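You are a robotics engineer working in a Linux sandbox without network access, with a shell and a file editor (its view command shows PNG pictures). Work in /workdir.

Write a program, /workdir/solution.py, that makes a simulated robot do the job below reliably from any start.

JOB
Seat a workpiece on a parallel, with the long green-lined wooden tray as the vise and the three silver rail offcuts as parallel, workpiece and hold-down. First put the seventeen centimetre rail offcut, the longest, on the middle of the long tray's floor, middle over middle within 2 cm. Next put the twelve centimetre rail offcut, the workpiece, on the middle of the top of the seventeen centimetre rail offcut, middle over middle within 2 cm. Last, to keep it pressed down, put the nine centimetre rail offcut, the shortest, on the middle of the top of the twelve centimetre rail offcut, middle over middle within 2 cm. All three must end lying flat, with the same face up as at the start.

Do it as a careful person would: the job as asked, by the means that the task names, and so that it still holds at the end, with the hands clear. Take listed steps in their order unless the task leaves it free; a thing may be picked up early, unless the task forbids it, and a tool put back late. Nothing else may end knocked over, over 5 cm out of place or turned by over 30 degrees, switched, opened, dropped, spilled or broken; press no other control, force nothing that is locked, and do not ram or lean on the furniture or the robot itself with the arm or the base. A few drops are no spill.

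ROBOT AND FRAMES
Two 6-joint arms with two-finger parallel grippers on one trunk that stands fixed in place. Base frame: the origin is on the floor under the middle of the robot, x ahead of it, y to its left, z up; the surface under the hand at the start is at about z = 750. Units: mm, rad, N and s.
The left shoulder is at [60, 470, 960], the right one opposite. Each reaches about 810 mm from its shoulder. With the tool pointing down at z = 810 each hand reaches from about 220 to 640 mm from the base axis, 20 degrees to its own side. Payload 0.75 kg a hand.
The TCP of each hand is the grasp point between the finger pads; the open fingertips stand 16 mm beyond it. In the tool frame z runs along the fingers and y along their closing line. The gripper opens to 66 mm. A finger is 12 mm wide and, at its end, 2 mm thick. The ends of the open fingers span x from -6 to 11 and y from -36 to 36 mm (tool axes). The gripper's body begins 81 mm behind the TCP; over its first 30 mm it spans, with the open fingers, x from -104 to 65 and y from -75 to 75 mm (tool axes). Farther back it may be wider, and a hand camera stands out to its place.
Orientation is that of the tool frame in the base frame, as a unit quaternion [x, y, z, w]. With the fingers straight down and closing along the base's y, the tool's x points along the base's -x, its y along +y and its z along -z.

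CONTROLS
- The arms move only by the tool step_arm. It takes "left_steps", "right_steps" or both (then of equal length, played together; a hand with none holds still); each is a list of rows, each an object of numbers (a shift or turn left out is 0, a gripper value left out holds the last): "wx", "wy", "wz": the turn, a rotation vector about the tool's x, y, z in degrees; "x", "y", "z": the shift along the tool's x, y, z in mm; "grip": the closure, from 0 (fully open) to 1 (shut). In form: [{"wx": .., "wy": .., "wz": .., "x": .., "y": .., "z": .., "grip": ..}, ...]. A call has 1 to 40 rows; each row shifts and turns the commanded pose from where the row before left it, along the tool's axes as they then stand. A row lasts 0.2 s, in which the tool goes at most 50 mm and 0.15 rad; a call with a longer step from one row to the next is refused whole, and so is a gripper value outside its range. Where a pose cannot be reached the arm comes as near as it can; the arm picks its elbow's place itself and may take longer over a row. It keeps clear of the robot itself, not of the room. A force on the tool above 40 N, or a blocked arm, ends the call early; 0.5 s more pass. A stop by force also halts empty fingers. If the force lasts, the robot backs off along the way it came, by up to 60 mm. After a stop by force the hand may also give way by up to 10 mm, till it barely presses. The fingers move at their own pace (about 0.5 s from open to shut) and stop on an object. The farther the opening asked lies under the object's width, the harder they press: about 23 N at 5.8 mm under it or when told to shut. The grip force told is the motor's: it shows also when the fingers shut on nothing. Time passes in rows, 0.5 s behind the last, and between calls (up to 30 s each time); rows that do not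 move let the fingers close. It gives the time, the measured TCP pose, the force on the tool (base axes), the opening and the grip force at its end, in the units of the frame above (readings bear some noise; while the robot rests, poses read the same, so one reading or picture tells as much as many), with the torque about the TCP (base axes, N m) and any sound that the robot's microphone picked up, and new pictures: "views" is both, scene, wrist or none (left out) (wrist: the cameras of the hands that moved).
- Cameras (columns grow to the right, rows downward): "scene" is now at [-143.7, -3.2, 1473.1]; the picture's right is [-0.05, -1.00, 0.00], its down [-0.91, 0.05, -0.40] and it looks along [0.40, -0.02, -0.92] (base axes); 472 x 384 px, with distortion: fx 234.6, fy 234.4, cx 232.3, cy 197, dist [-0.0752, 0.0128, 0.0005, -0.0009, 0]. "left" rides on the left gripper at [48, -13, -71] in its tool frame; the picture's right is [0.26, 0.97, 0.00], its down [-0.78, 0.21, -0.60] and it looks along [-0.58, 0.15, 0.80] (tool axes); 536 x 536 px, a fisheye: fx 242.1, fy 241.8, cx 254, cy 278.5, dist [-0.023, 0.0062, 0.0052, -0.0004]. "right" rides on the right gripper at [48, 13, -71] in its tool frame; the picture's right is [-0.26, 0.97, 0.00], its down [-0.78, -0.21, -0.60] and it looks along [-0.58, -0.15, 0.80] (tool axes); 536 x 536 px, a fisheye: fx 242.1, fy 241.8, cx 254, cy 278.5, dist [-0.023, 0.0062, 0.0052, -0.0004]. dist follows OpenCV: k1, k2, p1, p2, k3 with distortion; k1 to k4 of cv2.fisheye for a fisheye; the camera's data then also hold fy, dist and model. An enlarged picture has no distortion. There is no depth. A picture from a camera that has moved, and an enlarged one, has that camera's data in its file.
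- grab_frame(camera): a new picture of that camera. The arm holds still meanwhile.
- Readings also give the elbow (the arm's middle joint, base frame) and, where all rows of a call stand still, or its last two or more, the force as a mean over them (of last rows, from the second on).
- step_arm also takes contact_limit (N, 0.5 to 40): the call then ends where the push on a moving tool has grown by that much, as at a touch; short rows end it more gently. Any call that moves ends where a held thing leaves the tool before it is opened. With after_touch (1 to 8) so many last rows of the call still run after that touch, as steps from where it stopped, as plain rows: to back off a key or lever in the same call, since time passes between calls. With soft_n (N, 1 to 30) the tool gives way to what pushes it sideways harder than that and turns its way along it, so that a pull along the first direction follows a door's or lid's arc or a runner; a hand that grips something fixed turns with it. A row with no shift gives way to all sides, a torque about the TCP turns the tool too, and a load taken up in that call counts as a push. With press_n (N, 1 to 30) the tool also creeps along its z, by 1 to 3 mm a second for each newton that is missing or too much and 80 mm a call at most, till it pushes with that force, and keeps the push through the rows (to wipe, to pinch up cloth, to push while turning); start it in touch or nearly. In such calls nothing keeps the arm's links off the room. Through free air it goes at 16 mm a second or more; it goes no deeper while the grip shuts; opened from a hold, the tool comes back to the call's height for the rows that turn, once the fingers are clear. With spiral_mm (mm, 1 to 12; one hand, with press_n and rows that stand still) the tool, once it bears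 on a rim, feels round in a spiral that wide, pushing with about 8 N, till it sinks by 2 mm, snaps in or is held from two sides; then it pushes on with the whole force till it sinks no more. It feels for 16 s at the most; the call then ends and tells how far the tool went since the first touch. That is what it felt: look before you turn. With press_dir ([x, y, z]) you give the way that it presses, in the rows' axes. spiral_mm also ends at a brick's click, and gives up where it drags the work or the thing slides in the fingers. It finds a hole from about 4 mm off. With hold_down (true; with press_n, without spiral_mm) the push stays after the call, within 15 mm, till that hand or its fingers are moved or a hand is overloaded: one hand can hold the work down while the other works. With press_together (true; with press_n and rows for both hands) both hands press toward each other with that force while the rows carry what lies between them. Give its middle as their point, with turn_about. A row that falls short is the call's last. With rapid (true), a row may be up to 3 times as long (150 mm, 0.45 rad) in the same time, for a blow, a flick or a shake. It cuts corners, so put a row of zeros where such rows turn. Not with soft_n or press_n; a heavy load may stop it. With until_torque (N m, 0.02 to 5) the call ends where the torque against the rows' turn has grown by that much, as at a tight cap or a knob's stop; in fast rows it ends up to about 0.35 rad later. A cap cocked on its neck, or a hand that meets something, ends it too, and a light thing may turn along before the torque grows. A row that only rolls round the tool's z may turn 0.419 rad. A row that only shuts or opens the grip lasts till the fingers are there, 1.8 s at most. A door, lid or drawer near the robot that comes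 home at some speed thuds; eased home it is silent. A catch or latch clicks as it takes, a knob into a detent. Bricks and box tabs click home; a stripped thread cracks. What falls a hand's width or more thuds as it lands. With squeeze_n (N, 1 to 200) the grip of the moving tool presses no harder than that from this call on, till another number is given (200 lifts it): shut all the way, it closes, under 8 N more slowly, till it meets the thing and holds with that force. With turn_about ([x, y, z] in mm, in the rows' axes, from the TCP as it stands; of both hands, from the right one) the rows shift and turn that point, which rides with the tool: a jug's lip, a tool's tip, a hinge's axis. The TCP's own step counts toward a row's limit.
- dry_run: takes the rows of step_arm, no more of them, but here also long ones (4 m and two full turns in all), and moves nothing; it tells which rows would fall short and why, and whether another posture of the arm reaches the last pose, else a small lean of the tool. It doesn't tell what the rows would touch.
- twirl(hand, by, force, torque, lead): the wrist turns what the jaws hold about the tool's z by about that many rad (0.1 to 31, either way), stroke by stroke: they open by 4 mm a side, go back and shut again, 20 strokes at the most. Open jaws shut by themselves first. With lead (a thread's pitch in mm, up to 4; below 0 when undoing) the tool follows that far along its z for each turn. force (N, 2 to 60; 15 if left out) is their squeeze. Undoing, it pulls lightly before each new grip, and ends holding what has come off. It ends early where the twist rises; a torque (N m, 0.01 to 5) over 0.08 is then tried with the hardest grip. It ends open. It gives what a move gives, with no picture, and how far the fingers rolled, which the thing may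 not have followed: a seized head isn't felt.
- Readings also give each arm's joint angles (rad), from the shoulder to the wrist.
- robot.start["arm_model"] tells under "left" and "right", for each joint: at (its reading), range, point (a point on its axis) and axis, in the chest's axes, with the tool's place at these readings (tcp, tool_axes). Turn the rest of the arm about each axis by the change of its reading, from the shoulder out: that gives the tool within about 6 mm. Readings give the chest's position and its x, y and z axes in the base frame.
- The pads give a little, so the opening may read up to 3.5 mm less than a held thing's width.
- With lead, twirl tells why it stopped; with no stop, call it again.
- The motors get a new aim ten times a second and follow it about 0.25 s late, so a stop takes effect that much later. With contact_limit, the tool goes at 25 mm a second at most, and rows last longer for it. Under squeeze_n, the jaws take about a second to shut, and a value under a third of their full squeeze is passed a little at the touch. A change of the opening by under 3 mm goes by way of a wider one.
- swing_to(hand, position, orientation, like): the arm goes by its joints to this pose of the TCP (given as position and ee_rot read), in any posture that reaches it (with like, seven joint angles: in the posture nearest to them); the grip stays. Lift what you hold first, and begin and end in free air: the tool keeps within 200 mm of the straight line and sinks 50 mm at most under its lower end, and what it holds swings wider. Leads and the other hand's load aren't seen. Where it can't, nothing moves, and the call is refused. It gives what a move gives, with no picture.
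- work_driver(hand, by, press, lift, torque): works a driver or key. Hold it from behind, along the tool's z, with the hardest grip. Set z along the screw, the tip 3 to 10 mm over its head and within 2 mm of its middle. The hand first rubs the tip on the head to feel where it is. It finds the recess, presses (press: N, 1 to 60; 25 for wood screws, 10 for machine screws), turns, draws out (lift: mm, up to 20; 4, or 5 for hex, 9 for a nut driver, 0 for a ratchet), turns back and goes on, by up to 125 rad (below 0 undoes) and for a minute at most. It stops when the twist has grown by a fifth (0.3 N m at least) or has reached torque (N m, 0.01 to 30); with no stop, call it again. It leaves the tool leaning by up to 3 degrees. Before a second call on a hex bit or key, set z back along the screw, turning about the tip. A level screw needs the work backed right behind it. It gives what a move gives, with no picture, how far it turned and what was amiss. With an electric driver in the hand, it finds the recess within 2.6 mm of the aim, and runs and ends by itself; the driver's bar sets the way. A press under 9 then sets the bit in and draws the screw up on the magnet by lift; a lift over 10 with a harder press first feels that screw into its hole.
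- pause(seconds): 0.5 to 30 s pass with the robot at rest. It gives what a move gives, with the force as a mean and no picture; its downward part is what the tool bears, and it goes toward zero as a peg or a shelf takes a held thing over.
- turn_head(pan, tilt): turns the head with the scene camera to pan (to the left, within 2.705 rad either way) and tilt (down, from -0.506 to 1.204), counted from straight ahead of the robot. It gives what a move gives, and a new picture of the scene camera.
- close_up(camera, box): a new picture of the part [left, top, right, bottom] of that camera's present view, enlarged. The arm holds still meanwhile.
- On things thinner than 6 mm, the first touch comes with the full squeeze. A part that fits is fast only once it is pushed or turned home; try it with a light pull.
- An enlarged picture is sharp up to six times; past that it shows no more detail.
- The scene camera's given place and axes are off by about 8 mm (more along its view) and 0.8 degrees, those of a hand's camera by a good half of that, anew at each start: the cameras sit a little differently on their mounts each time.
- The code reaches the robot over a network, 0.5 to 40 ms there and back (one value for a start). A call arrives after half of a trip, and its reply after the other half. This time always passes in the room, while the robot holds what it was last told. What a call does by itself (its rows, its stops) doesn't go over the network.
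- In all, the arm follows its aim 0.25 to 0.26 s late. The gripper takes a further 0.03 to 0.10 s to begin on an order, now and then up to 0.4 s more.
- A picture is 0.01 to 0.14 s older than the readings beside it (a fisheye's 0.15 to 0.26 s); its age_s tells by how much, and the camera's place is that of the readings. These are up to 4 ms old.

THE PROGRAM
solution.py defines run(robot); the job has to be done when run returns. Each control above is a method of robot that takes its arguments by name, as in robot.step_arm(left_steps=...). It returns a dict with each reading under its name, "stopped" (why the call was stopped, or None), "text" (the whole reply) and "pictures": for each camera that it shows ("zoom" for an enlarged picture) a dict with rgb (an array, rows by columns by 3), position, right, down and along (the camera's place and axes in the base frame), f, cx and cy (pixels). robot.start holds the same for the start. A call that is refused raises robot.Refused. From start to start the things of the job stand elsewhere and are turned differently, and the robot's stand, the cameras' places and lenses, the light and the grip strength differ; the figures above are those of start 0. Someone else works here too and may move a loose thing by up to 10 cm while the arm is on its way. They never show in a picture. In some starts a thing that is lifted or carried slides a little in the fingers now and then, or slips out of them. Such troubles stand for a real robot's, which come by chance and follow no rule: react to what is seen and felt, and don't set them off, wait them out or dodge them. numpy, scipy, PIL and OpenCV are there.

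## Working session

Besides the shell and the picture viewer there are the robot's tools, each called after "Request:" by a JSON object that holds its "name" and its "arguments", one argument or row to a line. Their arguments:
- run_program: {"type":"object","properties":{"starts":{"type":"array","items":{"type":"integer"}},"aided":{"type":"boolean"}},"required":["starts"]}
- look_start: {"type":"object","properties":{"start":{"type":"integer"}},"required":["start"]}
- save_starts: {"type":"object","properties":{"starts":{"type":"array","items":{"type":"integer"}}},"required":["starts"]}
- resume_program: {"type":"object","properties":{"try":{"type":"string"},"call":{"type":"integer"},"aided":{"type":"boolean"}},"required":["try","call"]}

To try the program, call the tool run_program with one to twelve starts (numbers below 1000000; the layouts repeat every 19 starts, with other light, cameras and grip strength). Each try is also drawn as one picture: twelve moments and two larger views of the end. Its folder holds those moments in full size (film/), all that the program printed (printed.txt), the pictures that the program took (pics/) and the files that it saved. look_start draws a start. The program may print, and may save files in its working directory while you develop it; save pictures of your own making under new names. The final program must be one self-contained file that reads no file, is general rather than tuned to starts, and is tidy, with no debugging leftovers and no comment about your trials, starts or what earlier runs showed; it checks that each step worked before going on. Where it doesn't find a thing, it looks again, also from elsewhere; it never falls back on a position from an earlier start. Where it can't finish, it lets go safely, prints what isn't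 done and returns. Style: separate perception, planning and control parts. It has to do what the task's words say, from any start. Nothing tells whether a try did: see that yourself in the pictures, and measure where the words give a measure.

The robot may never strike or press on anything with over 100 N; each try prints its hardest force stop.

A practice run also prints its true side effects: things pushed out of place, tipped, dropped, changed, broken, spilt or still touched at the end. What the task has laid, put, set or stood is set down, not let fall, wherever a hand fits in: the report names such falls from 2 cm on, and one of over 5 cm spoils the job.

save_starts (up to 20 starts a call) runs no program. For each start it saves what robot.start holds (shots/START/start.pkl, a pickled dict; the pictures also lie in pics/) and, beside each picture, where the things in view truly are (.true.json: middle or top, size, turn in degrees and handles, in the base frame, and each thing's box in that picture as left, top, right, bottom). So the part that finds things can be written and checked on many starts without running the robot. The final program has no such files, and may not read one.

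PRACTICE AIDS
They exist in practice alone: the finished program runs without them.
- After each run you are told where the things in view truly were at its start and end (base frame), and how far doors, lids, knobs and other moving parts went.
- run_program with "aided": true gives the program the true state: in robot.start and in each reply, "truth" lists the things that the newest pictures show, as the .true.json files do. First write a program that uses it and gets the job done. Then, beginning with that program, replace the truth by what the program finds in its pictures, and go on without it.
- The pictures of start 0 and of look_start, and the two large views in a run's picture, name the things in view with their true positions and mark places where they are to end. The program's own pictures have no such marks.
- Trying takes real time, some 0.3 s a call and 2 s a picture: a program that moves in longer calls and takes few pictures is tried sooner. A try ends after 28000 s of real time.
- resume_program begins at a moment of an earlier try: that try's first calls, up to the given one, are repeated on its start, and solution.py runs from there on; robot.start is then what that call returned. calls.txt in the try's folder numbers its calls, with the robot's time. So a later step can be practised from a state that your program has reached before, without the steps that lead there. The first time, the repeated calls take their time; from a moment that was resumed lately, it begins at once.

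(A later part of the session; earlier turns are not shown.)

```bash
cd /workdir/dev && cat p3_ctrl.py
```

```text
# ------------------------------------------------------------------------------ control

APPROACH_WIDTH = 40.0               # the opening with which the fingers go down beside a rail
RELEASE_WIDTH = 54.0
SAFE_Z = 885.0                      # the empty hand travels at or above this height
STILL = [{}] * 3                    # rows in which the arm comes to rest
STEADY, SLOW = (20.0, 0.09), (8.0, 0.04)    # mm and rad in a row
PARK = (300.0, 400.0, 1030.0)       # for the left hand; out of the head camera's way
HEAD_TILES = ((410, 0), (410, -320), (410, 320))
LOOKOUTS = ((270, 0), (340, -270), (340, 270), (460, 0), (490, -270), (490, 270))
MOST_ROUNDS = 10


class Friction:
    """How far each joint's aim must lead it: an offset, and a drag in the way it moves."""
    SCATTER = np.array([2, 4, 8, 3, 5, 4]) / 1000       # of the lead, from move to move
    LEAST_MOVE = np.array([2, 3, 2, 2, 2, 2]) / 1000

    def __init__(self, chain):
        self.chain = chain
        self.values = np.array([(0, 3), (-29, 21), (-6, 8), (0, 3), (0, 3), (0, 3)]) / 1000
        doubt = np.array([(3, 3), (10, 8), (8, 5), (5, 3), (5, 3), (5, 3)]) / 1000
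        self.doubt = np.array([np.diag(row ** 2) for row in doubt])

    def _terms(self, joints, way):
        """What offset and drag are multiplied by; the shoulder bears more at a long reach."""
        load = np.hypot(*(self.chain.pose(joints)[:2, 3] - self.chain.shoulder[:2])) / 500
        terms = np.column_stack([np.ones(len(way)), way])
        terms[SHOULDER] *= load, 0.4 + 0.6 * load
        return terms

    def aims(self, joints, aim, path):
        """The aims that lead the joints along the path, and the way that each moved last."""
        reached, aim, way, aims = joints.copy(), aim.copy(), np.zeros(len(joints)), []
        for waypoint in path:
            moving = np.abs(waypoint - reached) > self.LEAST_MOVE
            way[moving] = np.sign(waypoint - reached)[moving]
            reached[moving] = waypoint[moving]
            lead = (self._terms(waypoint, way) * self.values).sum(axis=1)
            aim[moving] = (waypoint + lead)[moving]
            aims.append(aim.copy())
        return aims, way

    def learn(self, before, joints, aim, way):
        """A Kalman step with the lead that is left after a free move."""
        travel = np.abs(joints - before)[[SHOULDER, ELBOW]].max()
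        drift = np.diag((np.array([0.008, 0.002]) * (travel + 0.12)) ** 2)
        for joint in np.flatnonzero(way):
            doubt, terms = self.doubt[joint] + drift, self._terms(joints, way)[joint]
            gain = doubt @ terms / (terms @ doubt @ terms + self.SCATTER[joint] ** 2)
            self.values[joint] += gain * (aim[joint] - joints[joint] - terms @ self.values[joint])
            self.values[joint, 1] = max(self.values[joint, 1], 0)
            self.doubt[joint] = doubt - np.outer(gain, terms @ doubt)


class Arm:
    """One soft arm. Its poses are those of the fingers, corrected by what its camera saw."""

    def __init__(self, robot, side):
        self.robot, self.side = robot, side
        start = robot.start
        turn = Rotation.from_matrix(np.array(start["chest axes"]).T).as_rotvec()
        self.chain = Chain(start["arm_model"][side], make_pose(start["chest position"], turn))
        self.friction = Friction(self.chain)
        self.mount, self.tilt, self.rise = np.eye(4), np.eye(4), 0.0
        self.fingers_seen = False
        self.parked = False
        self.held = None            # the pose of a gripped rail, in the hand's frame
        self.way = []               # that rail's poses, from the place where it lay on
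        self.falls = 0              # how often a rail has left the fingers
        self._note(start)
        self.aim = self.joints

    def _note(self, reply):
        turn = Rotation.from_quat(reply[f"{self.side}_ee_rot"]).as_rotvec()
        self.reading = make_pose(reply[f"{self.side}_position"], turn)
        self.width = reply[f"{self.side}_width"]
        told = np.array(reply[f"{self.side}_joint angles"])[self.chain.live]
        solved = self.chain.solve(self.reading, told)
        self.joints = told if solved is None else solved

    @property
    def tool(self):
        pose = self.tilt @ self.reading
        pose[:3, 3] = self.reading[:3, 3] + (0, 0, self.rise)
        return pose

    @property
    def hand(self):
        return self.tool @ self.mount

    @property
    def rail(self):
        return self.hand @ self.held

    def posture(self, hand, seed=None, room=0.03):
        """The joint angles that put the hand there, or None."""
        tool = hand @ inverse(self.mount)
        reading = self.tilt.T @ tool
        reading[:3, 3] = tool[:3, 3] - (0, 0, self.rise)
        joints = self.chain.solve(reading, self.chain.rest if seed is None else seed)
        return joints if self.chain.allows(joints, room) else None

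    def _reach(self, hand, seed=None):
        joints = self.posture(hand, seed)
        if joints is None:
            raise Trouble(f"the {self.side} arm does not reach {np.round(hand[:3, 3])}")
        return joints

    def _straight(self, hands, pace):
        postures = [self.joints]
        for start, goal in zip([self.hand, *hands], hands):
            for waypoint in straight_path(start, goal, *pace):
                postures.append(self._reach(waypoint, postures[-1]))
        return postures[1:]

    def _swing(self, hand, step, turn_step):
        goal, way = self._reach(hand), np.linalg.norm(hand[:3, 3] - self.hand[:3, 3])
        count = 1 + int(max(way / step, np.abs(goal - self.joints).max() / turn_step))
        return list(np.linspace(self.joints, goal, count + 1)[1:])

    def _rows(self, aims, step, turn_step):
        poses = [self.chain.pose(self.aim)]
        for aim in aims:
            poses += straight_path(poses[-1], self.chain.pose(aim), step, turn_step)
        rows = []
        for before, after in zip(poses, poses[1:]):
            change = inverse(before) @ after
            values = [*change[:3, 3], *np.degrees(turn_between(np.eye(4), change))]
            rows.append(dict(zip(("x", "y", "z", "wx", "wy", "wz"), map(float, values))))
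        return rows

    def _play(self, rows, views="none"):
        for first in range(0, len(rows), 40):
            steps = {f"{self.side}_steps": rows[first:first + 40]}
            reply = self.robot.step_arm(views=views, **steps)
            self._note(reply)
            if reply["stopped"]:
                self.aim = self.joints
                raise Trouble(f"the {self.side} arm was stopped ({reply['stopped']})")
        return reply

    def _follow(self, path, free=True):
        """Leads the joints along a path. After a free move the friction is known better."""
        before, height = self.joints, self.reading[2, 3]
        aims, way = self.friction.aims(before, self.aim, path)
        rows, self.aim, self.parked = self._rows(aims, 48, 0.145), aims[-1], False
        self._play(rows + STILL)
        wanted = self.chain.pose(path[-1])[2, 3]
        if free and wanted < min(height, self.reading[2, 3], SAFE_Z - 50) - 10:
            raise Trouble(f"something holds the {self.side} hand up")
        if free:
            self.friction.learn(before, self.joints, self.aim, way)

    def miss(self, hand):
        """How far the hand is from this pose; across the fingers counts most."""
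        return np.linalg.norm(carry(inverse(hand), self.hand[:3, 3]) * (0.5, 1, 0.67))

    def move(self, hand, pace, tolerance, via=()):
        """Moves the hand straight to this pose and corrects what the soft joints leave."""
        for hands in ([*via, hand], [hand], [hand]):
            self._follow(self._straight(hands, pace))
            if self.miss(hand) < tolerance:
                return
        if self.miss(hand) > tolerance + 6:
            raise Trouble(f"the {self.side} hand does not get to {np.round(hand[:3, 3])}")

    def bring(self, rail, pace, tolerance, via=()):
        """Moves the gripped rail to this pose."""
        hand = inverse(self.held)
        self.move(rail @ hand, pace, tolerance, [pose @ hand for pose in via])

    def shift(self, hand, pace):
        """Moves the hand straight to about this pose, which may begin or end in touch."""
        self._follow(self._straight([hand], pace), free=False)

    def withdraw(self, z, pace=STEADY):
        """Backs the hand off along its fingers to this height, or as far as the arm reaches."""
        for height in np.arange(z - self.hand[2, 3], 10, -10):
            goal = self.hand @ make_pose((0, 0, height / self.hand[2, 2]))
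            if self.posture(goal, self.joints) is not None:
                self.shift(goal, pace)
                return

    def travel(self, hand):
        """Takes the empty hand up and over to a high pose, by its joints."""
        self.withdraw(SAFE_Z)
        self._follow(self._swing(hand, 35, 0.1))

    def park(self):
        """Takes the hand out of the way. An absolute move, so the aim is known exactly again."""
        if self.parked:
            return
        self.withdraw(SAFE_Z + 40)
        pose = make_pose(np.array(PARK) * (1, np.sign(self.chain.shoulder[1]), 1)) @ DOWN
        aim, like = self.chain.solve(pose, self.chain.rest), np.zeros(7)
        like[self.chain.live] = aim
        self._note(self.robot.swing_to(hand=self.side, position=pose[:3, 3].tolist(),
                                       orientation=[0, 1, 0, 0], like=like.tolist()))
        self.aim, self.parked = aim, True
        self.jaws(APPROACH_WIDTH)

    def keeps_clear(self, route):
        """Whether the robot lets the hand take this route, and go a little nearer and lower."""
        path = self._swing(route[0], 400, 1.0)
        for hand in route[1:]:
            path.append(self.posture(make_pose((-3, 0, -4)) @ hand, path[-1]))
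            if path[-1] is None:
                return False
        reply = self.robot.dry_run(**{f"{self.side}_steps": self._rows(path, 1000, 2)})
        return "fall short" not in reply["text"]

    def jaws(self, width):
        if abs(width - self.width) > 2:
            self._play([{"grip": 1 - width / JAW_MAX}, {}])

    def set_down(self, hand, width, depth=14):
        """Lowers the hand through this pose till the rail is borne, lets go and lifts off."""
        for height in np.arange(4, -depth - 1, -2.0):
            goal, before = raised(hand, height), self.hand[2, 3]
            self.shift(goal, (4, 0.02))
            sunk, left = before - self.hand[2, 3], self.hand[2, 3] - goal[2, 3]
            if sunk < 1 and left > (2.5 if height <= 0 else 6):
                break
        else:
            raise Trouble("nothing bears the rail where it should rest")
        self.release(width)

    def release(self, width):
        self.jaws(width)
        self.held = None
        self.withdraw(self.hand[2, 3] + 30, SLOW)
        self.withdraw(self.hand[2, 3] + 40)

    def let_go(self):
        """Frees the hand. A rail that it still grips goes back the way that it came."""
        if self.held is None:
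            return
        self._play(STILL)
        if self.width > SIDE - 6:
            rest, *way = self.way
            back = way[np.argmin([distance(self.rail, pose) for pose in way])::-1]
            self.shift(raised(self.hand, max(back[0][2, 3] - self.rail[2, 3], 0)), SLOW)
            self.bring(back[-1], STEADY, 3, back[:-1])
            self.bring(rest @ make_pose((0, 0, 2 * HOVER_GAP)), SLOW, 2)
            self.set_down(rest @ inverse(self.held), APPROACH_WIDTH, rest[2, 3] - TABLE_Z)
        else:
            self.falls += 1
        self.held = None

    def look(self):
        """A view from the hand's camera, with the fingers masked."""
        view = View(self._play([{}], views="wrist")["pictures"][self.side])
        view.pose = self.tool @ inverse(self.reading) @ view.pose
        if not self.fingers_seen and self.held is None:
            fingers = see_fingers(view, self.tool, self.width)
            if fingers is not None:
                self.mount, self.fingers_seen = inverse(self.tool) @ fingers, True
        hide_fingers(view, self.hand, self.width)
        return view

    def true_up(self, view, tray):
        """Corrects the hand and its view so that the tray, as seen, stands level at its height."""
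        to_tool = inverse(self.tool)
        self.tilt = make_pose(turn=turn_between(tray, levelled(tray))) @ self.tilt
        self.rise += FLOOR_Z - (self.tool @ to_tool @ tray)[2, 3]
        view.pose = self.tool @ to_tool @ view.pose
        return levelled(self.tool @ to_tool @ tray)


class Job:
    """What is known of the bench, and the steps that build the stack."""

    def __init__(self, robot):
        self.robot = robot
        self.arms = [Arm(robot, "left"), Arm(robot, "right")]
        self.tray = None
        self.tray_seen_by = None    # each arm sees it a few mm elsewhere
        self.level = 0              # how many rails are seated
        self.seats = [make_pose((0, 0, HALF))]      # by level, in the tray's frame
        self.stack_in_doubt = False
        self.loose = {}             # the other rails' poses, by length
        self.vacant = []            # where the head saw a rail and a hand found none
        self.attempts = [0] * len(LENGTHS)          # by level
        self.balked = None          # the arm that found no way to move the rail that is due

    @property
    def done(self):
        return self.level == len(LENGTHS)

    @property
    def length(self):
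        """The length of the rail that is due."""
        return LENGTHS[self.level]

    def tops(self):
        """The heights at which the top of the rail that is due may lie."""
        return [TABLE_Z + SIDE + 2] + [FLOOR_Z + SIDE * (n + 2) for n in range(self.level)]

    def park(self):
        for arm in self.arms:
            arm.park()

    def nearest(self, point):
        """The arms, the one whose shoulder is nearer to this point first."""
        return sorted(self.arms, key=lambda arm: np.linalg.norm(arm.chain.shoulder[:2] - point))

    # -- finding things

    def hand_view(self, arm, point, height=180):
        for other in self.arms:
            if other is not arm:
                other.park()
        hand = vantage(arm, point, height)
        if hand is None:
            raise Trouble(f"the {arm.side} hand cannot look at {np.round(point)}")
        arm.travel(hand)
        return arm.look()

    def head_views(self):
        """Enlarged views around each of HEAD_TILES."""
        self.park()
        whole = View(self.robot.turn_head(pan=0.0, tilt=0.95)["pictures"]["scene"])
        for x, y in HEAD_TILES:
            corners = whole.project(grid((x - 240, x + 240), (y - 240, y + 240), [TABLE_Z]))
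            corners = np.clip(corners, 0, whole.light.shape[::-1])
            box = [int(value) for value in (*corners.min(axis=0), *corners.max(axis=0))]
            yield View(self.robot.close_up(camera="scene", box=box)["pictures"]["zoom"])

    def survey(self):
        """Finds the tray and the loose rails with the head, and what is missing with the hands."""
        self.tray, self.tray_seen_by, self.loose = None, None, {}
        for point, view in zip(HEAD_TILES, self.head_views()):
            self.scan(view, point, 260, self.tops()[:1])
        for point in LOOKOUTS:
            if self.tray is None or self.length not in self.loose:
                self.scan(self.hand_view(self.nearest(point)[0], point, 240), point, 200, self.tops())
        if self.tray is None:
            raise Trouble("the tray is nowhere to be seen")
        if self.length not in self.loose:
            self.stack_in_doubt, self.vacant = True, []
            raise Trouble(f"the {self.length} mm rail is nowhere to be seen")

    def free_spots(self):
        """The places next to the tray where the head sees room for the rail that is due."""
        views = list(self.head_views())
        trays = (find_tray(view, self.tray[:2, 3], 200, (10, 0.3 * DEG)) for view in views)
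        tray = next((aligned(tray, self.tray) for tray in trays if tray is not None), None)
        if tray is None:
            self.tray = None
            raise Trouble("the tray is not where it was")
        return [self.tray @ spot for spot in spots_around_tray() if any(
            is_bare(view, raised(tray @ spot, -HALF), self.length / 2 + 12, SPOT_GAP - 12)
            for view in views)]

    def scan(self, view, middle, reach, tops):
        if self.tray is None:
            self.tray = find_tray(view, middle, reach, (10, (4 if view.fisheye else 0.3) * DEG))
        missing = [length for length in LENGTHS[self.level:] if length not in self.loose]
        for length, pose in find_rails(view, middle, reach, tops, missing).items():
            if view.fisheye or all(distance(pose, place) > 30 for place in self.vacant):
                self.loose[length] = at_height(pose, TABLE_Z + HALF)

    def see_tray(self, arm, view, close=False):
        """Finds the tray in a hand's view, and corrects the hand by it."""
        slack = (3, 0.7 * DEG) if close else (8, 3 * DEG)
        tray = fit_tray(view, self.tray, slack, (10, 6, 3, 2), needs_end=not close)
        if tray is None and not close:
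            tray = find_tray(view, self.tray[:2, 3], 240, slack)
        if tray is None:
            self.tray = None
            raise Trouble("the tray is not where it was")
        self.tray, self.tray_seen_by = aligned(arm.true_up(view, tray), self.tray), arm

    def see_held(self, arm):
        """Measures how the rail sits in the fingers. Gives the view, with the rail masked."""
        view = arm.look()
        rail = track_rail(view, arm.rail, self.length, GRIPPED)
        if rail is None:
            raise Trouble("the rail does not sit in the fingers as it should")
        arm.held = inverse(arm.hand) @ rail
        hide_rail(view, rail, self.length)
        return view

    def see_loose(self, arm):
        """Takes a close look at the rail that is due, from one height or another."""
        place = self.loose.pop(self.length)
        for height in (180, 240):
            view = self.hand_view(arm, place[:2, 3], height)
            found = find_rails(view, place[:2, 3], 170, self.tops(), [self.length])
            if found:
                self.loose[self.length] = resting(found[self.length])
                return
        self.vacant.append(place)
        raise Trouble("the rail is not where it was")

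    def follow_rail(self, plan, play):
        """Looks again at the rail under the hand."""
        view, point = plan.arm.look(), plan.start[:2, 3]
        rail = find_rails(view, point, 120, self.tops(), [self.length]).get(self.length)
        if rail is None:
            rail = track_rail(view, plan.start, self.length, play)
        if rail is None:
            raise Trouble("the rail is not seen under the hand")
        if distance(rail, plan.start) > 25:
            self.loose[self.length] = resting(rail)
            raise Trouble("the rail lies elsewhere now")
        plan.start = aligned(resting(rail), plan.start)

    def check_seat(self, view, level):
        """Whether the view shows the rail of this level seated; it then tops the stack."""
        seat = self.tray @ self.seats[level]
        rail = find_stacked(view, seat, LENGTHS[level])
        if rail is None or not is_seated(rail, seat):
            return False
        above = at_height(inverse(self.tray) @ rail, self.seats[level][2, 3] + SIDE)
        self.seats[level + 1:level + 2] = [above]
        self.level, self.stack_in_doubt = level + 1, False
        return True

    def review_stack(self):
        """Looks how much of the stack stands."""
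        arm = self.nearest(self.tray[:2, 3])[0]
        view = self.hand_view(arm, self.tray[:2, 3])
        self.see_tray(arm, view)
        self.stack_in_doubt = False
        levels = range(min(len(self.seats), len(LENGTHS)))
        if any(self.check_seat(view, level) for level in reversed(levels)):
            return
        due = find_rails(view, self.tray[:2, 3], 170, self.tops()[1:], [self.length])
        if due and due[self.length][2, 3] > FLOOR_Z + SIDE:
            self.loose[self.length] = resting(due[self.length])
        else:
            self.level = 0

    # -- the steps

    def advance(self):
        """One round of work: on the rail that is due, or on what a setback left unclear."""
        if any(arm.held is not None for arm in self.arms):
            self.leave()
        if self.tray is None:
            self.survey()
        if self.stack_in_doubt:
            self.review_stack()
            return
        if self.length not in self.loose:
            self.survey()
        plan = self.choose_plan()
        spot = inverse(self.tray) @ plan.goal
        plan = self.approach(plan)
        self.grip(plan)
        self.lift(plan)
        if plan.to_seat:
            self.put_on_stack(plan)
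        else:
            self.put_aside(plan, spot)

    def choose_plan(self):
        """Plans the way of the rail that is due: to its seat, or to a spot for the other arm."""
        def ends():
            start = self.loose[self.length]
            low = max(TABLE_Z + HALF - start[2, 3], 0)
            return raised(start, low), self.tray @ self.seats[self.level]

        start, seat = ends()
        arms = [arm for arm in self.nearest(start[:2, 3])
                if arm is not self.balked and vantage(arm, start[:2, 3], 180) is not None]
        arms = arms or self.nearest(start[:2, 3])
        arm = next((plan.arm for plan in transfers(arms, start, seat, seat)), arms[0])
        if self.tray_seen_by is not arm:
            self.see_tray(arm, self.hand_view(arm, self.tray[:2, 3]))
        self.see_loose(arm)
        start, seat = ends()
        passed = self.attempts[self.level] // 2      # what fails twice is done another way
        self.attempts[self.level] += 1
        for room in (ROOM, LEAST_ROOM):
            plan = first_workable(transfers([arm], start, seat, seat, room), passed)
            if plan is None:
                plans = relays(arm, self.arms, start, self.free_spots(), seat, room)
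                plan = first_workable(plans, passed)
            if plan is not None:
                self.balked = None
                return plan
        self.balked = arm
        raise Trouble(f"the {arm.side} arm has no way to move the rail")

    def steer(self, plan, back, tolerance):
        """Brings the hand, by its camera, in line with its grip on the rail and so far back."""
        for _ in range(4):
            plan.arm.move(plan.hand(plan.taken, back), STEADY, 0.75 * tolerance)
            self.follow_rail(plan, LYING)
            if plan.arm.miss(plan.hand(plan.taken, back)) < tolerance:
                return

    def approach(self, plan):
        """Takes the hand over the rail that is due. Gives the plan, suited to what it sees."""
        del self.loose[self.length]
        plan.arm.travel(plan.hand(plan.taken, APPROACH))
        self.steer(plan, 55, 8.0)
        return first_workable([plan]) or plan

    def grip(self, plan):
        """Steers the fingers around the middle of the rail that is due, and shuts them."""
        arm = plan.arm
        self.steer(plan, 28, 2.0 - abs(plan.lean))
        arm.move(plan.hand(plan.taken), SLOW, 2.0)
        self.follow_rail(plan, GRIPPED)
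        if arm.miss(plan.hand(plan.taken)) > 4.5:
            raise Trouble("the fingers are not around the rail's middle")
        arm.jaws(0)
        if not SIDE - 4 < arm.width < SIDE * (1 + abs(plan.lean)) + 4:
            width = arm.width
            arm.release(APPROACH_WIDTH)
            raise Trouble(f"the fingers shut to {width:.0f} mm, which is not the rail")

    def lift(self, plan):
        """Lifts the gripped rail a little, and checks that it sits well in the fingers."""
        arm = plan.arm
        arm.held = inverse(plan.hand(np.eye(4)))
        arm.held[[0, 2], 3] = carry(inverse(arm.hand), plan.start[:3, 3])[[0, 2]]
        arm.way, depth = [plan.taken, *plan.way()], arm.held[2, 3]
        self.stack_in_doubt = True
        arm.withdraw(arm.hand[2, 3] + 20, SLOW)
        arm.bring(arm.way[1], STEADY, 5)
        if arm.width > SIDE + 2:
            raise Trouble("the rail is not square to the fingers")
        self.see_held(arm)
        if arm.held[2, 3] > depth + 10:
            raise Trouble("the rail has slid to the fingertips")

    def carry_over(self, plan, place):
        """Carries the rail over this place in the tray's frame, wherever the tray now stands."""
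        arm = plan.arm
        arm.bring(arm.way[-1], STEADY, 6, arm.way[2:-1])
        self.see_tray(arm, self.see_held(arm))
        goal = aligned(self.tray @ place, plan.goal)
        arm.bring(at_height(goal, plan.aloft(plan.goal)[2, 3]), STEADY, 4)

    def put_on_stack(self, plan):
        arm, seat = plan.arm, self.seats[self.level]

        def goal():
            return aligned(self.tray @ seat, plan.goal)

        self.carry_over(plan, seat)
        for _ in range(5):
            arm.bring(raised(goal(), HOVER_GAP), SLOW, 1.5)
            view = self.see_held(arm)
            self.see_tray(arm, view, close=True)
            if misalignment(arm.rail, goal()) < 2:
                break
        if misalignment(arm.rail, goal()) > 4:
            raise Trouble("the rail does not come to rest over its seat")
        if self.level and is_missing(view, raised(goal(), -SIDE), LENGTHS[self.level - 1]):
            raise Trouble("the rail below has left its seat")
        arm.set_down(goal() @ inverse(arm.held), RELEASE_WIDTH)
        view = arm.look()
        self.see_tray(arm, view)
        if not self.check_seat(view, self.level):
            raise Trouble(f"the {self.length} mm rail is not on its seat")

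    def put_aside(self, plan, spot):
        self.carry_over(plan, spot)
        arm, goal = plan.arm, aligned(self.tray @ spot, plan.goal)
        arm.bring(raised(goal, HOVER_GAP), SLOW, 2)
        arm.set_down(goal @ inverse(arm.held), APPROACH_WIDTH)
        self.loose[self.length], self.stack_in_doubt = goal, False

    def leave(self):
        for arm in self.arms:
            arm.let_go()
        self.park()


def run(robot):
    job = Job(robot)

    def attempt(step):
        try:
            step()
        except (Trouble, robot.Refused) as trouble:
            print(f"Setback: {trouble}.")
            return False
        return True

    for _ in range(MOST_ROUNDS):
        if not job.done and not attempt(job.advance):
            attempt(job.leave)
    if not any(attempt(job.leave) for _ in range(3)):
        print("Not done: the hands could not be taken clear.")
    for length in LENGTHS[job.level:]:
        print(f"Not done: the {length} mm rail is not seated.")
    if job.done:
        print("The three rails are stacked in the middle of the tray.")
    if any(arm.falls for arm in job.arms):
        print("Not confirmed: that a rail which fell has the same face up; its faces look alike.")
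```

```bash
cd /workdir/dev && cat harness.py && cat show.py && cat build.sh && cat t12.py && cat t11.py && cat cmp.py
```

```text
# ---- dev harness (not part of the final program)
import pickle, time, traceback, sys
np.set_printoptions(precision=1, suppress=True, linewidth=200)
_LOG = []; _T = {}; _TXT = open("trace.txt", "w")
def _p(*a): print(*a, file=_TXT, flush=True)
class _Spy:
    def __init__(self, robot):
        self._r = robot; self.start = robot.start; self.Refused = robot.Refused; self.n = 0; self.t = 0
    def __getattr__(self, name):
        def call(**k):
            r = getattr(self._r, name)(**k); self.n += 1; self.t = r.get("t", self.t)
            for t in r.get("truth", []):
                if "centre" in t: _T[t["name"].split()[0]] = t
            for sd in ("left", "right"):
                if sd + "_wrist_force" in r: _S[sd] = float(np.linalg.norm(r[sd + "_wrist_force"]))
            if r.get("stopped"): _p("   STOPPED", name, r["stopped"][:70], r["left_position"], r["right_position"])
            if name == "dry_run": _p("   dry", r["text"][:110].replace("\n", " "))
            return r
        return call
_NM = {170: "seventeen", 120: "twelve", 90: "nine"}
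def _f(P): return "None" if P is None else f"{P[:3,3]} h{np.degrees(heading_of(P)):.1f} p{np.degrees(np.arcsin(P[2,0])):.1f}"
def _tr(n):
    t = _T.get(n); return f"true {t['centre']} {t.get('yaw')}" + (f" TILT{t['tilt']}" if t.get("tilt") else "") if t else ""
def _wrap(owner, name, after):
    f = owner[name] if isinstance(owner, dict) else getattr(owner, name)
    def g(*a, **k):
        r = f(*a, **k); after(r, *a, **k); return r
    if isinstance(owner, dict): owner[name] = g
    else: setattr(owner, name, g)
_G = globals(); _S = {}
_vi = View.__init__
def _vinit(self, picture):
    _vi(self, picture); self.picture = picture; self.no = len(_LOG); _LOG.append(dict(picture=picture, uses=[]))
View.__init__ = _vinit
def _use(view, kind, **k): _LOG[view.no]["uses"].append(dict(kind=kind, pose=view.pose.copy(), clear=np.packbits(view.clear > 0), truth=dict(_T), **k))
_wrap(_G, "fit_edges", lambda r, *a, **k: _S.__setitem__("fit", r))
def _sup():
    f = _S["fit"]; return " ".join(f"{k[0:2]}{f.support[k]:.2f}/{f.shown[k]:.1f}" for k in ("side", "slot", "front", "back"))
def _a_track(r, view, guess, length, play):
    _use(view, "track", guess=guess, length=length, held=play is GRIPPED, result=r, fit=_S["fit"].pose)
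    _p(f"  #{view.no} track{'H' if play is GRIPPED else 'L' if play is LYING else 'S'} {length}", _f(r), "d", None if r is None else (inverse(guess) @ r)[:3, 3], _sup(), _tr(_NM[length]))
_wrap(_G, "track_rail", _a_track)
def _a_find(r, view, middle, reach, tops, lengths):
    _use(view, "find", middle=middle, reach=reach, tops=tops, lengths=lengths, result=r)
    _p(f"  #{view.no} find", lengths, "; ".join(f"{l} {_f(p)} {_tr(_NM[l])}" for l, p in r.items()))
_wrap(_G, "find_rails", _a_find)
def _a_tray(r, view, guess, *a, **k):
    _use(view, "tray", guess=guess, result=r)
    _S["ts"] = " ".join(f"{n[0:2]}{_S['fit'].support[n]:.2f}/{_S['fit'].shown[n]:.2f}" for n in ("side", "end"))
    if r is None or not view.fisheye: _p(f"  #{view.no} tray", _f(r), _S["ts"], _tr("capture"))
_wrap(_G, "fit_tray", _a_tray)
_wrap(Arm, "true_up", lambda r, arm, view, tray: _p(f"  #{view.no} tray", _f(r), "tilt", np.degrees(turn_between(np.eye(4), arm.tilt))[:2], f"rise {arm.rise:.1f}", _S["ts"], _tr("capture")))
def _a_miss(r, view, rail, length):
    _use(view, "track", guess=rail, length=length, held=False, result=None if r else rail, fit=_S["fit"].pose, stub=True)
    _p(f"  #{view.no} stub {length} missing {r}", "d", (inverse(rail) @ _S["fit"].pose)[:3, 3], _sup(), f"len {_S['fit'].shown['side'] * length:.0f}")
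_wrap(_G, "is_missing", _a_miss)
_wrap(_G, "see_fingers", lambda r, view, tool, w: _p(f"  #{view.no} fingers", None if r is None else (inverse(tool) @ r)[:3, 3]))
def _a_follow(r, arm, path, free=True):
    _p(f"   c{arm.robot.n} t{arm.robot.t:.0f} {arm.side[0]} at", arm.hand[:3, 3], "err", arm.reading[:3, 3] - arm.chain.pose(path[-1])[:3, 3], "dq", np.round((arm.joints - path[-1]) * 1000).astype(int), "fr", np.round(arm.friction.values[1:3].ravel() * 1000).astype(int), f"w{arm.width} el{arm.joints[2]:.2f} F{_S[arm.side]:.0f}", "" if free else "feel")
_wrap(Arm, "_follow", _a_follow)
_FR = []
_ff = Arm._follow
def _follow2(arm, path, free=True):
    b, a0 = arm.joints.copy(), arm.aim.copy(); _, way = arm.friction.aims(b, arm.aim, path); _ff(arm, path, free)
    _FR.append(dict(side=arm.side, before=b, aim0=a0, path=np.array(path), way=way, aim=arm.aim.copy(), q=arm.joints.copy(), free=free, held=arm.held is not None, n=arm.robot.n))
Arm._follow = _follow2
_wrap(Arm, "jaws", lambda r, arm, w: _p(f"   c{arm.robot.n} {arm.side[0]} jaws {w} -> {arm.width} at", arm.hand[:3, 3]))
_wrap(Job, "see_held", lambda r, job, arm: _p("     held", _f(arm.held @ DOWN)))
def _a_plan(r, job):
    p = r[0] if isinstance(r, tuple) else r
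    s = f"PLAN {job.length} {p.arm.side} pitch {np.degrees(p.pitch):.0f} lean {np.degrees(p.lean):.0f} {_f(p.start)} -> {_f(p.goal)}"
    _p(s); _S.setdefault("plans", []).append(f"{job.length}{p.arm.side[0]}{np.degrees(p.pitch):.0f}" + (f"L{np.degrees(p.lean):.0f}" if p.lean else "" if p.to_seat else "relay"))
_wrap(Job, "choose_plan", _a_plan)
_print = print
def print(*a, **k):
    if "file" not in k: _print("PRINT", *a, file=_TXT, flush=True)
    _print(*a, **k)
_run = run
def run(robot):
    spy = _Spy(robot); t0 = time.time()
    try: _run(spy)
    except Exception: _print(traceback.format_exc()[-1500:]); _p(traceback.format_exc())
    _print(" ".join(_S.get("plans", [])), *(f"TILT {n} {t['tilt']}" for n, t in _T.items() if n in _NM.values() and t.get("tilt", 0) > 3), f"calls {spy.n} pics {len(_LOG)} t {spy.t:.0f} real {time.time()-t0:.0f}")
    pickle.dump(_LOG, open("log.pkl", "wb")); pickle.dump(_FR, open("fr.pkl", "wb"))
import sys,time,pickle,glob
sys.path.insert(0,'/workdir/dev')
exec(''.join(open(f'/workdir/dev/{n}.py').read() for n in('p0_head','p1_perc','p2_plan','p3_ctrl')))
from mont import mont
np.set_printoptions(precision=1,suppress=True,linewidth=200)
def load(run):
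    return pickle.load(open(glob.glob(f'/workdir/runs/{run}/log.pkl')[0],'rb'))
def view_of(e,u):
    v=View(e['picture']);v.pose=u['pose'];v.clear=np.unpackbits(u['clear'])[:v.light.size].reshape(v.light.shape).astype(np.float32);return v
def dots(im,v,edges,pose,S,col):
    for uv in v.project(carry(pose,edges.points)): cv2.circle(im,tuple(np.round((uv+.5)*S-.5).astype(int).tolist()),1,col,-1)
def picture(e,S=1.5):
    im=cv2.resize((255*(e['picture']['rgb'][...,::-1]/255)**0.7).astype(np.uint8),None,fx=S,fy=S,interpolation=cv2.INTER_CUBIC)
    for u in e['uses']:
        v=view_of(e,u);r=u['result']
        if u['kind']=='tray':
            P=u['guess'] if r is None else r
            dots(im,v,tray_edges(carry(inverse(P),v.pose[:3,3])),P,S,(0,0,255) if r is None else (0,255,255))
        elif u['kind']=='track':
            dots(im,v,rail_edges(u['length']),u['fit'],S,(0,0,255) if r is None else (255,0,0))
        else:
            for l,P in r.items(): dots(im,v,rail_edges(l),P,S,(255,0,255))
    if e['uses']:
        c,_=cv2.findContours(cv2.resize(v.clear,None,fx=S,fy=S,interpolation=cv2.INTER_NEAREST).astype(np.uint8),cv2.RETR_LIST,cv2.CHAIN_APPROX_NONE);cv2.drawContours(im,c,-1,(0,128,0),1)
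    return im
if __name__=='__main__':
    L=load(sys.argv[1]);S=float(sys.argv[2]);n=[int(a) for a in sys.argv[3:]]
    mont([picture(L[i],S) for i in n],min(len(n),max(1,int(1700/(536*S)))),'/workdir/dev/a.png',1,n)
#!/bin/bash
cd /workdir
cat dev/p0_head.py dev/p1_perc.py dev/p2_plan.py dev/p3_ctrl.py > solution.py
for extra in "$@"; do cat dev/$extra.py >> solution.py; done
python -m py_compile solution.py && wc -l solution.py
from show import *
from multiprocessing import Pool
cv2.setNumThreads(1)
NM={170:'seventeen',120:'twelve',90:'nine'}
runs=sorted(p.split('/')[-2] for p in glob.glob('/workdir/runs/0*/log.pkl') if p.split('/')[-2]>='009')
def one(run):
    L=load(run);out=[]
    for i,e in enumerate(L[:60]):
        us=[u for u in e['uses'] if u['kind']=='tray' and u['result'] is not None]
        if not us or any(u.get('held') for u in e['uses']) or e['picture'].get('model')!='fisheye': continue
        u=us[-1];v=view_of(e,u);tray=u['result'];T=u['truth']
        if 'capture' not in T: continue
        c=np.array(T['capture']['centre'])
        top=-1
        for lv,l in enumerate(LENGTHS):
            t=T.get(NM[l])
            if t and np.hypot(*(np.array(t['centre'])-c)[:2])<20 and abs(t['centre'][2]-767.5-25*lv)<3: top=lv
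            else: break
        for lv,l in enumerate(LENGTHS):
            if lv<top: continue
            g=tray@make_pose((0,0,HALF+25*lv));row=[]
            for im in (v.light,v.outline):
                st=g,best_match(v,im,rail_edges(l),g,STACKED.offsets)
                f=max((fit_rail(v,im,s,l,STACKED.slack,(3,2,1.5)) for s in st),key=lambda f:rail_merit(f,1)+.1*rail_merit(f,2))
                h=fit_rail(v,im,f.pose,l,(20,15,.3*DEG),(4,3,2,1.5))
                row.append([rail_merit(f,1),f.support['side'],f.support['slot'],min(f.support['front'],f.support['back']),(inverse(g)@h.pose)[2,3],h.support['side']])
            out.append((run,i,lv,top,round(v.pose[2,3]-780-25*lv),np.array(row)))
    return out
with Pool(2) as p: R=sum(p.map(one,runs,1),[])
np.set_printoptions(precision=2,suppress=True,linewidth=200)
for name,sel in (('true',[r for r in R if r[2]==r[3]]),('false',[r for r in R if r[2]>r[3]])):
    A=np.array([r[5] for r in sel]);print(name,len(sel))
    for k in (0,1): print(' ',['light','outline'][k],'min',A[:,k].min(0),'p5',np.percentile(A[:,k],5,axis=0),'max',A[:,k].max(0))
    for r in sorted(sel,key=lambda r:r[5][0,0]*(1 if name=='true' else -1))[:10]: print('   ',r[:5],*r[5])
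# regression of find_rails / track_rail(LYING, STACKED) over the logs; usage: t11.py find|track OUT [patchfile]
from show import *
from multiprocessing import Pool
cv2.setNumThreads(1)
if len(sys.argv)>3: exec(open(sys.argv[3]).read(),find_rails.__globals__);from show import *
NM={170:'seventeen',120:'twelve',90:'nine'}
runs=sorted(p.split('/')[-2] for p in glob.glob('/workdir/runs/0*/log.pkl') if p.split('/')[-2]>='009')
def one(run):
    L=load(run);out=[]
    for i,e in enumerate(L[:60]):
        for j,u in enumerate(e['uses']):
            if u['kind']!=sys.argv[1] or u.get('held') or u.get('stub'): continue
            v=view_of(e,u);t=time.time()
            if u['kind']=='find':
                if not u['lengths']: continue
                ls=[170,120,90]
                r=find_rails(v,u['middle'],u['reach'],u['tops'],ls)
            else:
                ls=[u['length']];stacked=any(w['kind']=='tray' for w in e['uses'])
                r={ls[0]:track_rail(v,u['guess'],ls[0],STACKED if stacked else LYING)}
            for l in ls:
                T=u['truth'].get(NM[l]);P=r.get(l)
                out.append(((run,i,j,l,v.fisheye),P,T and T['centre'],time.time()-t))
    return out
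with Pool(2) as p: R=sum(p.map(one,runs,1),[])
pickle.dump(R,open(sys.argv[2],'wb'))
err=[np.hypot(*(P[:2,3]-T[:2])) for k,P,T,t in R if P is not None and T]
print(len(R),'found',len(err),'false',sum(e>30 for e in err),'time',np.mean([r[3] for r in R]).round(2))
for k,P,T,t in R:
    if P is not None and T and np.hypot(*(P[:2,3]-T[:2]))>30: print('  FALSE',k,P[:3,3],T)
import pickle,sys,numpy as np
np.set_printoptions(precision=1,suppress=True)
A,B=(pickle.load(open(f,'rb')) for f in sys.argv[1:3])
A={a[0]:a for a in A};g=[];l=[]
for k,Q,T,_ in B:
    if k not in A: continue
    P=A[k][1]
    if (P is None)!=(Q is None): (g if P is None else l).append(f"{k[0][1:3]}s{k[0][9:]}#{k[1]}:{k[3]}")
    elif P is not None and np.linalg.norm(P[:3,3]-Q[:3,3])>(2.5 if k[4] else 12): print('diff',k,P[:3,3],Q[:3,3],T)
print('gained',len(g),*g);print('lost',len(l),*l)
```

```bash
cd /workdir && grep -v '^   [cd]' runs/017_start35/trace.txt | cut -c1-175 | sed -n 1,140p; ls runs/017_start35 runs/017_start35/pics | head -80
```

```text
  #1 tray [320.8 -54.1 758.8] h90.5 p0.0 si1.00/1.00 en1.00/1.00 
  #1 find [170, 120, 90] 90 [376.7 167.3 759.5] h0.2 p0.1 true [382.0, 171.0, 763.0] -90.0
  #2 find [170, 120] 120 [ 280.5 -383.4  760.9] h0.3 p0.1 true [283.0, -377.0, 763.0] -90.0
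  #3 find [170] 
  #4 fingers [  1.8  -1.6 -12.4]
  #4 find [170] 170 [200.1 -33.1 773.4] h91.8 p3.7 true [206.0, -70.0, 763.0] 0.0
  #5 fingers [ 5.2 -1.2 -5.9]
  #5 tray [329.  -48.2 755. ] h95.6 p0.0 tilt [-0.5  3.5] rise -3.1 si1.00/1.00 en1.00/0.66 true [330.0, -50.0, 758.0] 0.0
  #6 find [170] 170 [208.7 -66.4 764.9] h96.4 p4.2 true [206.0, -70.0, 763.0] 0.0
PLAN 170 right pitch -2 lean -20 [208.7 -66.4 764.9] h-83.6 p0.0 -> [329.  -48.2 767.5] h-84.4 p0.0
  #7 find [170] 170 [ 221.6 -139.5  760.1] h96.4 p1.6 true [217.0, -152.0, 763.0] 0.0
PRINT Setback: the rail lies elsewhere now.
  #8 find [170] 170 [ 219.1 -151.8  765.1] h97.0 p3.3 true [217.0, -152.0, 763.0] 0.0
PLAN 170 right pitch 2 lean 15 [ 219.1 -151.8  765.1] h97.0 p0.0 -> [329.  -48.2 767.5] h95.6 p0.0
  #9 find [170] 170 [ 219.  -152.   759.6] h96.9 p1.6 true [217.0, -152.0, 763.0] 0.0
  #10 find [170] 170 [ 218.9 -151.5  759.6] h97.2 p1.4 true [217.0, -152.0, 763.0] 0.0
  #11 find [170] 
  #11 trackH 170 [ 218.6 -151.4  759.5] h97.3 p1.7 d [ 0.1  0.4 -0.1] si0.99/0.9 sl0.99/0.9 fr1.00/1.0 ba0.00/0.0 true [217.0, -152.0, 763.0] 0.0
  #12 trackH 170 [ 247.5 -147.7  806.5] h98.2 p1.7 d [ 0.1 -0.6  2.1] si0.98/0.5 sl1.00/0.9 fr0.80/0.6 ba0.00/0.0 true [247.0, -152.0, 807.0] 1.0 TILT1
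     held [ 4.1 -0.6  9.9] h-0.3 p-0.4
  #13 trackH 170 [331.5 -71.8 804.3] h95.5 p0.5 d [ 0.1  0.  -0.1] si1.00/0.5 sl1.00/0.9 fr1.00/0.6 ba0.00/0.0 true [332.0, -75.0, 804.0] -2.0 TILT1
     held [ 4.  -0.6  9.9] h-0.3 p0.1
  #13 tray [327.2 -46.2 755. ] h96.8 p0.0 tilt [-0.3  3. ] rise -4.2 si1.00/0.56 en1.00/0.19 true [330.0, -50.0, 758.0] 0.0
  #14 trackH 170 [326.9 -46.3 777.4] h96.8 p-0.4 d [ 0.  -0.1 -0.4] si1.00/0.5 sl1.00/0.9 fr1.00/0.6 ba0.00/0.0 true [327.0, -50.0, 779.0] 0.0 TILT1
     held [ 4.  -0.7 10.3] h-0.4 p-0.1
  #14 tray [329.9 -46.  755. ] h96.8 p0.0 tilt [-0.6  3. ] rise -3.6 si1.00/0.41 en1.00/0.11 true [330.0, -50.0, 758.0] 0.0
  #15 trackH 170 [329.5 -46.4 777.9] h96.7 p-0.2 d [0.  0.1 0.4] si0.98/0.5 sl1.00/0.9 fr1.00/0.6 ba0.00/0.0 true [330.0, -50.0, 779.0] 0.0 TILT1
     held [ 4.  -0.6  9.8] h-0.4 p-0.3
  #15 tray [329.9 -46.  755. ] h96.7 p0.0 tilt [-0.5  3. ] rise -4.0 si1.00/0.40 en1.00/0.09 true [330.0, -50.0, 758.0] 0.0
  #16 tray [330.7 -45.6 755. ] h96.4 p0.0 tilt [-0.2  3.4] rise -4.3 si1.00/0.81 en1.00/0.70 true [330.0, -50.0, 758.0] 0.0
  #16 trackS 170 [331.6 -45.5 767.5] h95.6 p-0.1 d [-0.  -0.9 -0. ] si1.00/1.0 sl0.96/1.0 fr1.00/1.0 ba1.00/1.0 true [331.0, -50.0, 768.0] -1.0
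  #17 find [120] 120 [ 280.3 -388.7  766.4] h6.2 p-3.0 true [283.0, -377.0, 763.0] -90.0
PLAN 120 right pitch -5 lean 0 [ 280.3 -388.7  766.4] h6.2 p0.0 -> [331.6 -45.5 792.5] h95.6 p0.0
  #18 find [120] 120 [ 277.  -379.5  762.8] h7.4 p-1.1 true [283.0, -377.0, 763.0] -90.0
  #19 find [120] 120 [ 278.2 -378.5  763.3] h7.3 p-1.6 true [283.0, -377.0, 763.0] -90.0
  #20 find [120] 120 [ 279.  -378.8  761.9] h7.5 p-0.4 true [283.0, -377.0, 763.0] -90.0
  #21 find [120] 120 [ 278.5 -376.9  761.4] h7.8 p-0.1 true [283.0, -377.0, 763.0] -90.0
  #22 trackH 120 [ 278.3 -379.4  803. ] h7.6 p-0.6 d [ 0.1 -0.1 -0.2] si1.00/0.6 sl0.98/1.0 fr0.00/0.8 ba1.00/1.0 true [282.0, -379.0, 804.0] -90.0
     held [ 1.4 -0.1  8.5] h0.2 p9.4
  #23 trackH 120 [329.9 -39.  812.8] h95.9 p0.6 d [ 0.4 -0.4  0.2] si0.94/0.6 sl0.98/1.0 fr0.83/0.8 ba0.75/1.0 true [330.0, -43.0, 814.0] -1.0 TILT2
     held [ 1.1 -0.5  8.2] h-0.2 p10.3
  #23 tray [330.5 -44.4 755. ] h96.5 p0.0 tilt [-0.5  2.5] rise -4.8 si1.00/0.58 en1.00/0.45 true [330.0, -50.0, 758.0] 0.0
  #24 trackH 120 [331.8 -43.2 805.3] h95.4 p-2.0 d [0.8 0.3 0.7] si0.76/0.6 sl1.00/1.0 fr1.00/0.8 ba1.00/1.0 true [332.0, -48.0, 806.0] -1.0 TILT2
     held [ 0.4 -0.2  7.4] h0.4 p8.6
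  #24 tray [330.4 -44.6 755. ] h96.5 p0.0 tilt [-0.4  2.4] rise -4.5 si1.00/0.55 en1.00/0.47 true [330.0, -50.0, 758.0] 0.0
  #24 stub 170 missing False d [ 0.  -0.1 -0. ] si1.00/0.0 sl1.00/0.0 fr0.00/0.0 ba1.00/1.0 len 3
  #25 tray [332.4 -44.6 755. ] h96.0 p0.0 tilt [-0.2  2.6] rise -4.4 si1.00/0.82 en1.00/0.98 true [330.0, -50.0, 758.0] 0.0
  #25 trackS 120 None d None si0.74/1.0 sl0.90/1.0 fr0.62/1.0 ba0.75/1.0 true [333.0, -49.0, 793.0] 0.0
PRINT Setback: the 120 mm rail is not on its seat.
  #26 tray [330.9 -48.8 755. ] h95.5 p0.0 tilt [-0.3  3.3] rise -3.6 si1.00/1.00 en1.00/0.80 true [330.0, -50.0, 758.0] 0.0
  #26 trackS 120 None d None si0.69/1.0 sl0.97/1.0 fr0.25/1.0 ba0.75/1.0 true [333.0, -49.0, 793.0] 0.0
  #26 trackS 170 None d None si0.22/1.0 sl0.51/1.0 fr0.38/1.0 ba1.00/1.0 true [331.0, -50.0, 768.0] -1.0
  #26 find [120] 
  #28 tray [320.4 -53.9 759.4] h90.5 p0.0 si1.00/1.00 en1.00/1.00 true [330.0, -50.0, 758.0] 0.0
  #28 find [170, 120, 90] 90 [376.7 167.4 759.4] h0.2 p0.1 true [382.0, 171.0, 763.0] -90.0; 120 [325.7 -52.7 794.6] h90.1 p0.0 true [333.0, -49.0, 793.0] 0.0
  #29 find [170] 
  #30 find [170] 
  #31 find [170] 
  #32 find [170] 170 [310.2 -65.4 772.5] h95.0 p-0.9 true [331.0, -50.0, 768.0] -1.0
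  #33 tray [330.4 -47.5 755. ] h95.7 p0.0 tilt [-0.2  3.1] rise -4.1 si1.00/1.00 en1.00/0.72 true [330.0, -50.0, 758.0] 0.0
  #34 find [170] 
  #35 find [170] 
PRINT Setback: the rail is not where it was.
  #37 tray [320.4 -53.8 759.4] h90.5 p0.0 si1.00/1.00 en1.00/1.00 true [330.0, -50.0, 758.0] 0.0
  #37 find [170, 120, 90] 90 [376.7 167.4 759.4] h0.2 p0.1 true [382.0, 171.0, 763.0] -90.0; 120 [325.7 -52.7 794.6] h90.1 p0.0 true [333.0, -49.0, 793.0] 0.0
  #38 find [170, 120] 
  #39 find [170, 120] 
  #40 find [170, 120] 120 [329.8 -11.4 794.1] h90.1 p0.5 true [333.0, -49.0, 793.0] 0.0
  #41 find [170] 170 [311.3 -65.3 773.6] h94.9 p-1.1 true [331.0, -50.0, 768.0] -1.0
  #42 tray [329.6 -48.6 755. ] h95.7 p0.0 tilt [-0.3  3.4] rise -4.1 si1.00/1.00 en1.00/0.70 true [330.0, -50.0, 758.0] 0.0
  #43 find [170] 
  #44 find [170] 
PRINT Setback: the rail is not where it was.
  #46 tray [320.3 -53.8 759.6] h90.5 p0.0 si1.00/1.00 en1.00/1.00 true [330.0, -50.0, 758.0] 0.0
  #46 find [170, 120, 90] 90 [376.7 167.4 759.4] h0.2 p0.1 true [382.0, 171.0, 763.0] -90.0; 120 [325.7 -52.7 794.7] h90.1 p0.0 true [333.0, -49.0, 793.0] 0.0; 170 [305.2 -53.
  #47 find [170, 120] 
  #48 find [170, 120] 
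  #49 find [170, 120] 120 [329.3 -10.8 793.6] h90.0 p0.3 true [333.0, -49.0, 793.0] 0.0
  #50 find [170] 170 [309.8 -65.3 771.8] h94.8 p-0.8 true [331.0, -50.0, 768.0] -1.0
  #51 tray [329.4 -47.5 755. ] h95.8 p0.0 tilt [-0.3  3.4] rise -4.0 si1.00/1.00 en1.00/0.69 true [330.0, -50.0, 758.0] 0.0
  #52 find [170] 
  #53 find [170] 
PRINT Setback: the rail is not where it was.
  #55 tray [320.4 -53.8 759.5] h90.5 p0.0 si1.00/1.00 en1.00/1.00 true [330.0, -50.0, 758.0] 0.0
  #55 find [170, 120, 90] 90 [376.7 167.4 759.4] h0.2 p0.1 true [382.0, 171.0, 763.0] -90.0; 120 [325.7 -52.7 794.7] h90.1 p0.0 true [333.0, -49.0, 793.0] 0.0
  #56 find [170, 120] 
  #57 find [170, 120] 
  #58 find [170, 120] 120 [329.7 -10.7 793.6] h90.0 p0.5 true [333.0, -49.0, 793.0] 0.0
  #59 find [170] 170 [310.2 -66.2 774.2] h95.0 p-1.4 true [331.0, -50.0, 768.0] -1.0
  #60 tray [330.6 -47.4 755. ] h95.7 p0.0 tilt [-0.2  3.1] rise -4.2 si1.00/1.00 en1.00/0.72 true [330.0, -50.0, 758.0] 0.0
  #61 find [170] 
  #62 find [170] 
PRINT Setback: the rail is not where it was.
  #64 tray [320.3 -53.8 759.6] h90.5 p0.0 si1.00/1.00 en1.00/1.00 true [330.0, -50.0, 758.0] 0.0
  #64 find [170, 120, 90] 90 [376.7 167.4 759.4] h0.2 p0.1 true [382.0, 171.0, 763.0] -90.0; 120 [325.7 -52.7 794.6] h90.1 p0.0 true [333.0, -49.0, 793.0] 0.0
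  #65 find [170, 120] 
  #66 find [170, 120] 
  #67 find [170, 120] 120 [330.2 -11.2 793.8] h90.1 p0.6 true [333.0, -49.0, 793.0] 0.0
  #68 find [170] 170 [310.5 -64.3 771.7] h94.8 p-0.7 true [331.0, -50.0, 768.0] -1.0
  #69 tray [330.  -47.8 755. ] h95.7 p0.0 tilt [-0.2  3.3] rise -3.9 si1.00/1.00 en1.00/0.72 true [330.0, -50.0, 758.0] 0.0
  #70 find [170] 
  #71 find [170] 
PRINT Setback: the rail is not where it was.
  #73 tray [320.4 -53.9 759.4] h90.5 p0.0 si1.00/1.00 en1.00/1.00 true [330.0, -50.0, 758.0] 0.0
  #73 find [170, 120, 90] 90 [376.8 167.4 759.4] h0.2 p0.1 true [382.0, 171.0, 763.0] -90.0; 120 [325.8 -52.7 794.6] h90.0 p0.0 true [333.0, -49.0, 793.0] 0.0
  #74 find [170, 120] 
  #75 find [170, 120] 
  #76 find [170, 120] 120 [329.8 -11.  793.2] h90.0 p0.5 true [333.0, -49.0, 793.0] 0.0
  #77 find [170] 170 [309.7 -64.  771.6] h94.7 p-0.4 true [331.0, -50.0, 768.0] -1.0
  #78 tray [329.1 -48.1 755. ] h95.8 p0.0 tilt [-0.3  3.5] rise -3.9 si1.00/1.00 en1.00/0.70 true [330.0, -50.0, 758.0] 0.0
  #79 find [170] 
  #80 find [170] 
PRINT Setback: the rail is not where it was.
PRINT Not done: the 170 mm rail is not seated.
PRINT Not done: the 120 mm rail is not seated.
PRINT Not done: the 90 mm rail is not seated.
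runs/017_start35:
calls.txt
film
film.png
fr.pkl
log.pkl
pics
printed.txt
solution.py
trace.txt

runs/017_start35/pics:
000_left.json
000_left.png
000_right.json
000_right.png
000_scene.json
000_scene.png
006_scene.json
006_scene.png
007_zoom.json
007_zoom.png
008_zoom.json
008_zoom.png
009_zoom.json
009_zoom.png
012_left.json
012_left.png
016_right.json
016_right.png
018_right.json
018_right.png
036_right.json
036_right.png
042_right.json
042_right.png
059_right.json
059_right.png
062_right.json
062_right.png
065_right.json
065_right.png
070_right.json
070_right.png
072_right.json
072_right.png
076_right.json
076_right.png
081_right.json
081_right.png
092_right.json
092_right.png
096_right.json
096_right.png
101_right.json
101_right.png
103_right.json
103_right.png
107_right.json
107_right.png
109_right.json
109_right.png
114_right.json
114_right.png
117_right.json
117_right.png
120_right.json
120_right.png
130_right.json
130_right.png
136_right.json
136_right.png
138_scene.json
138_scene.png
139_zoom.json
139_zoom.png
140_zoom.json
140_zoom.png
141_zoom.json
141_zoom.png
```

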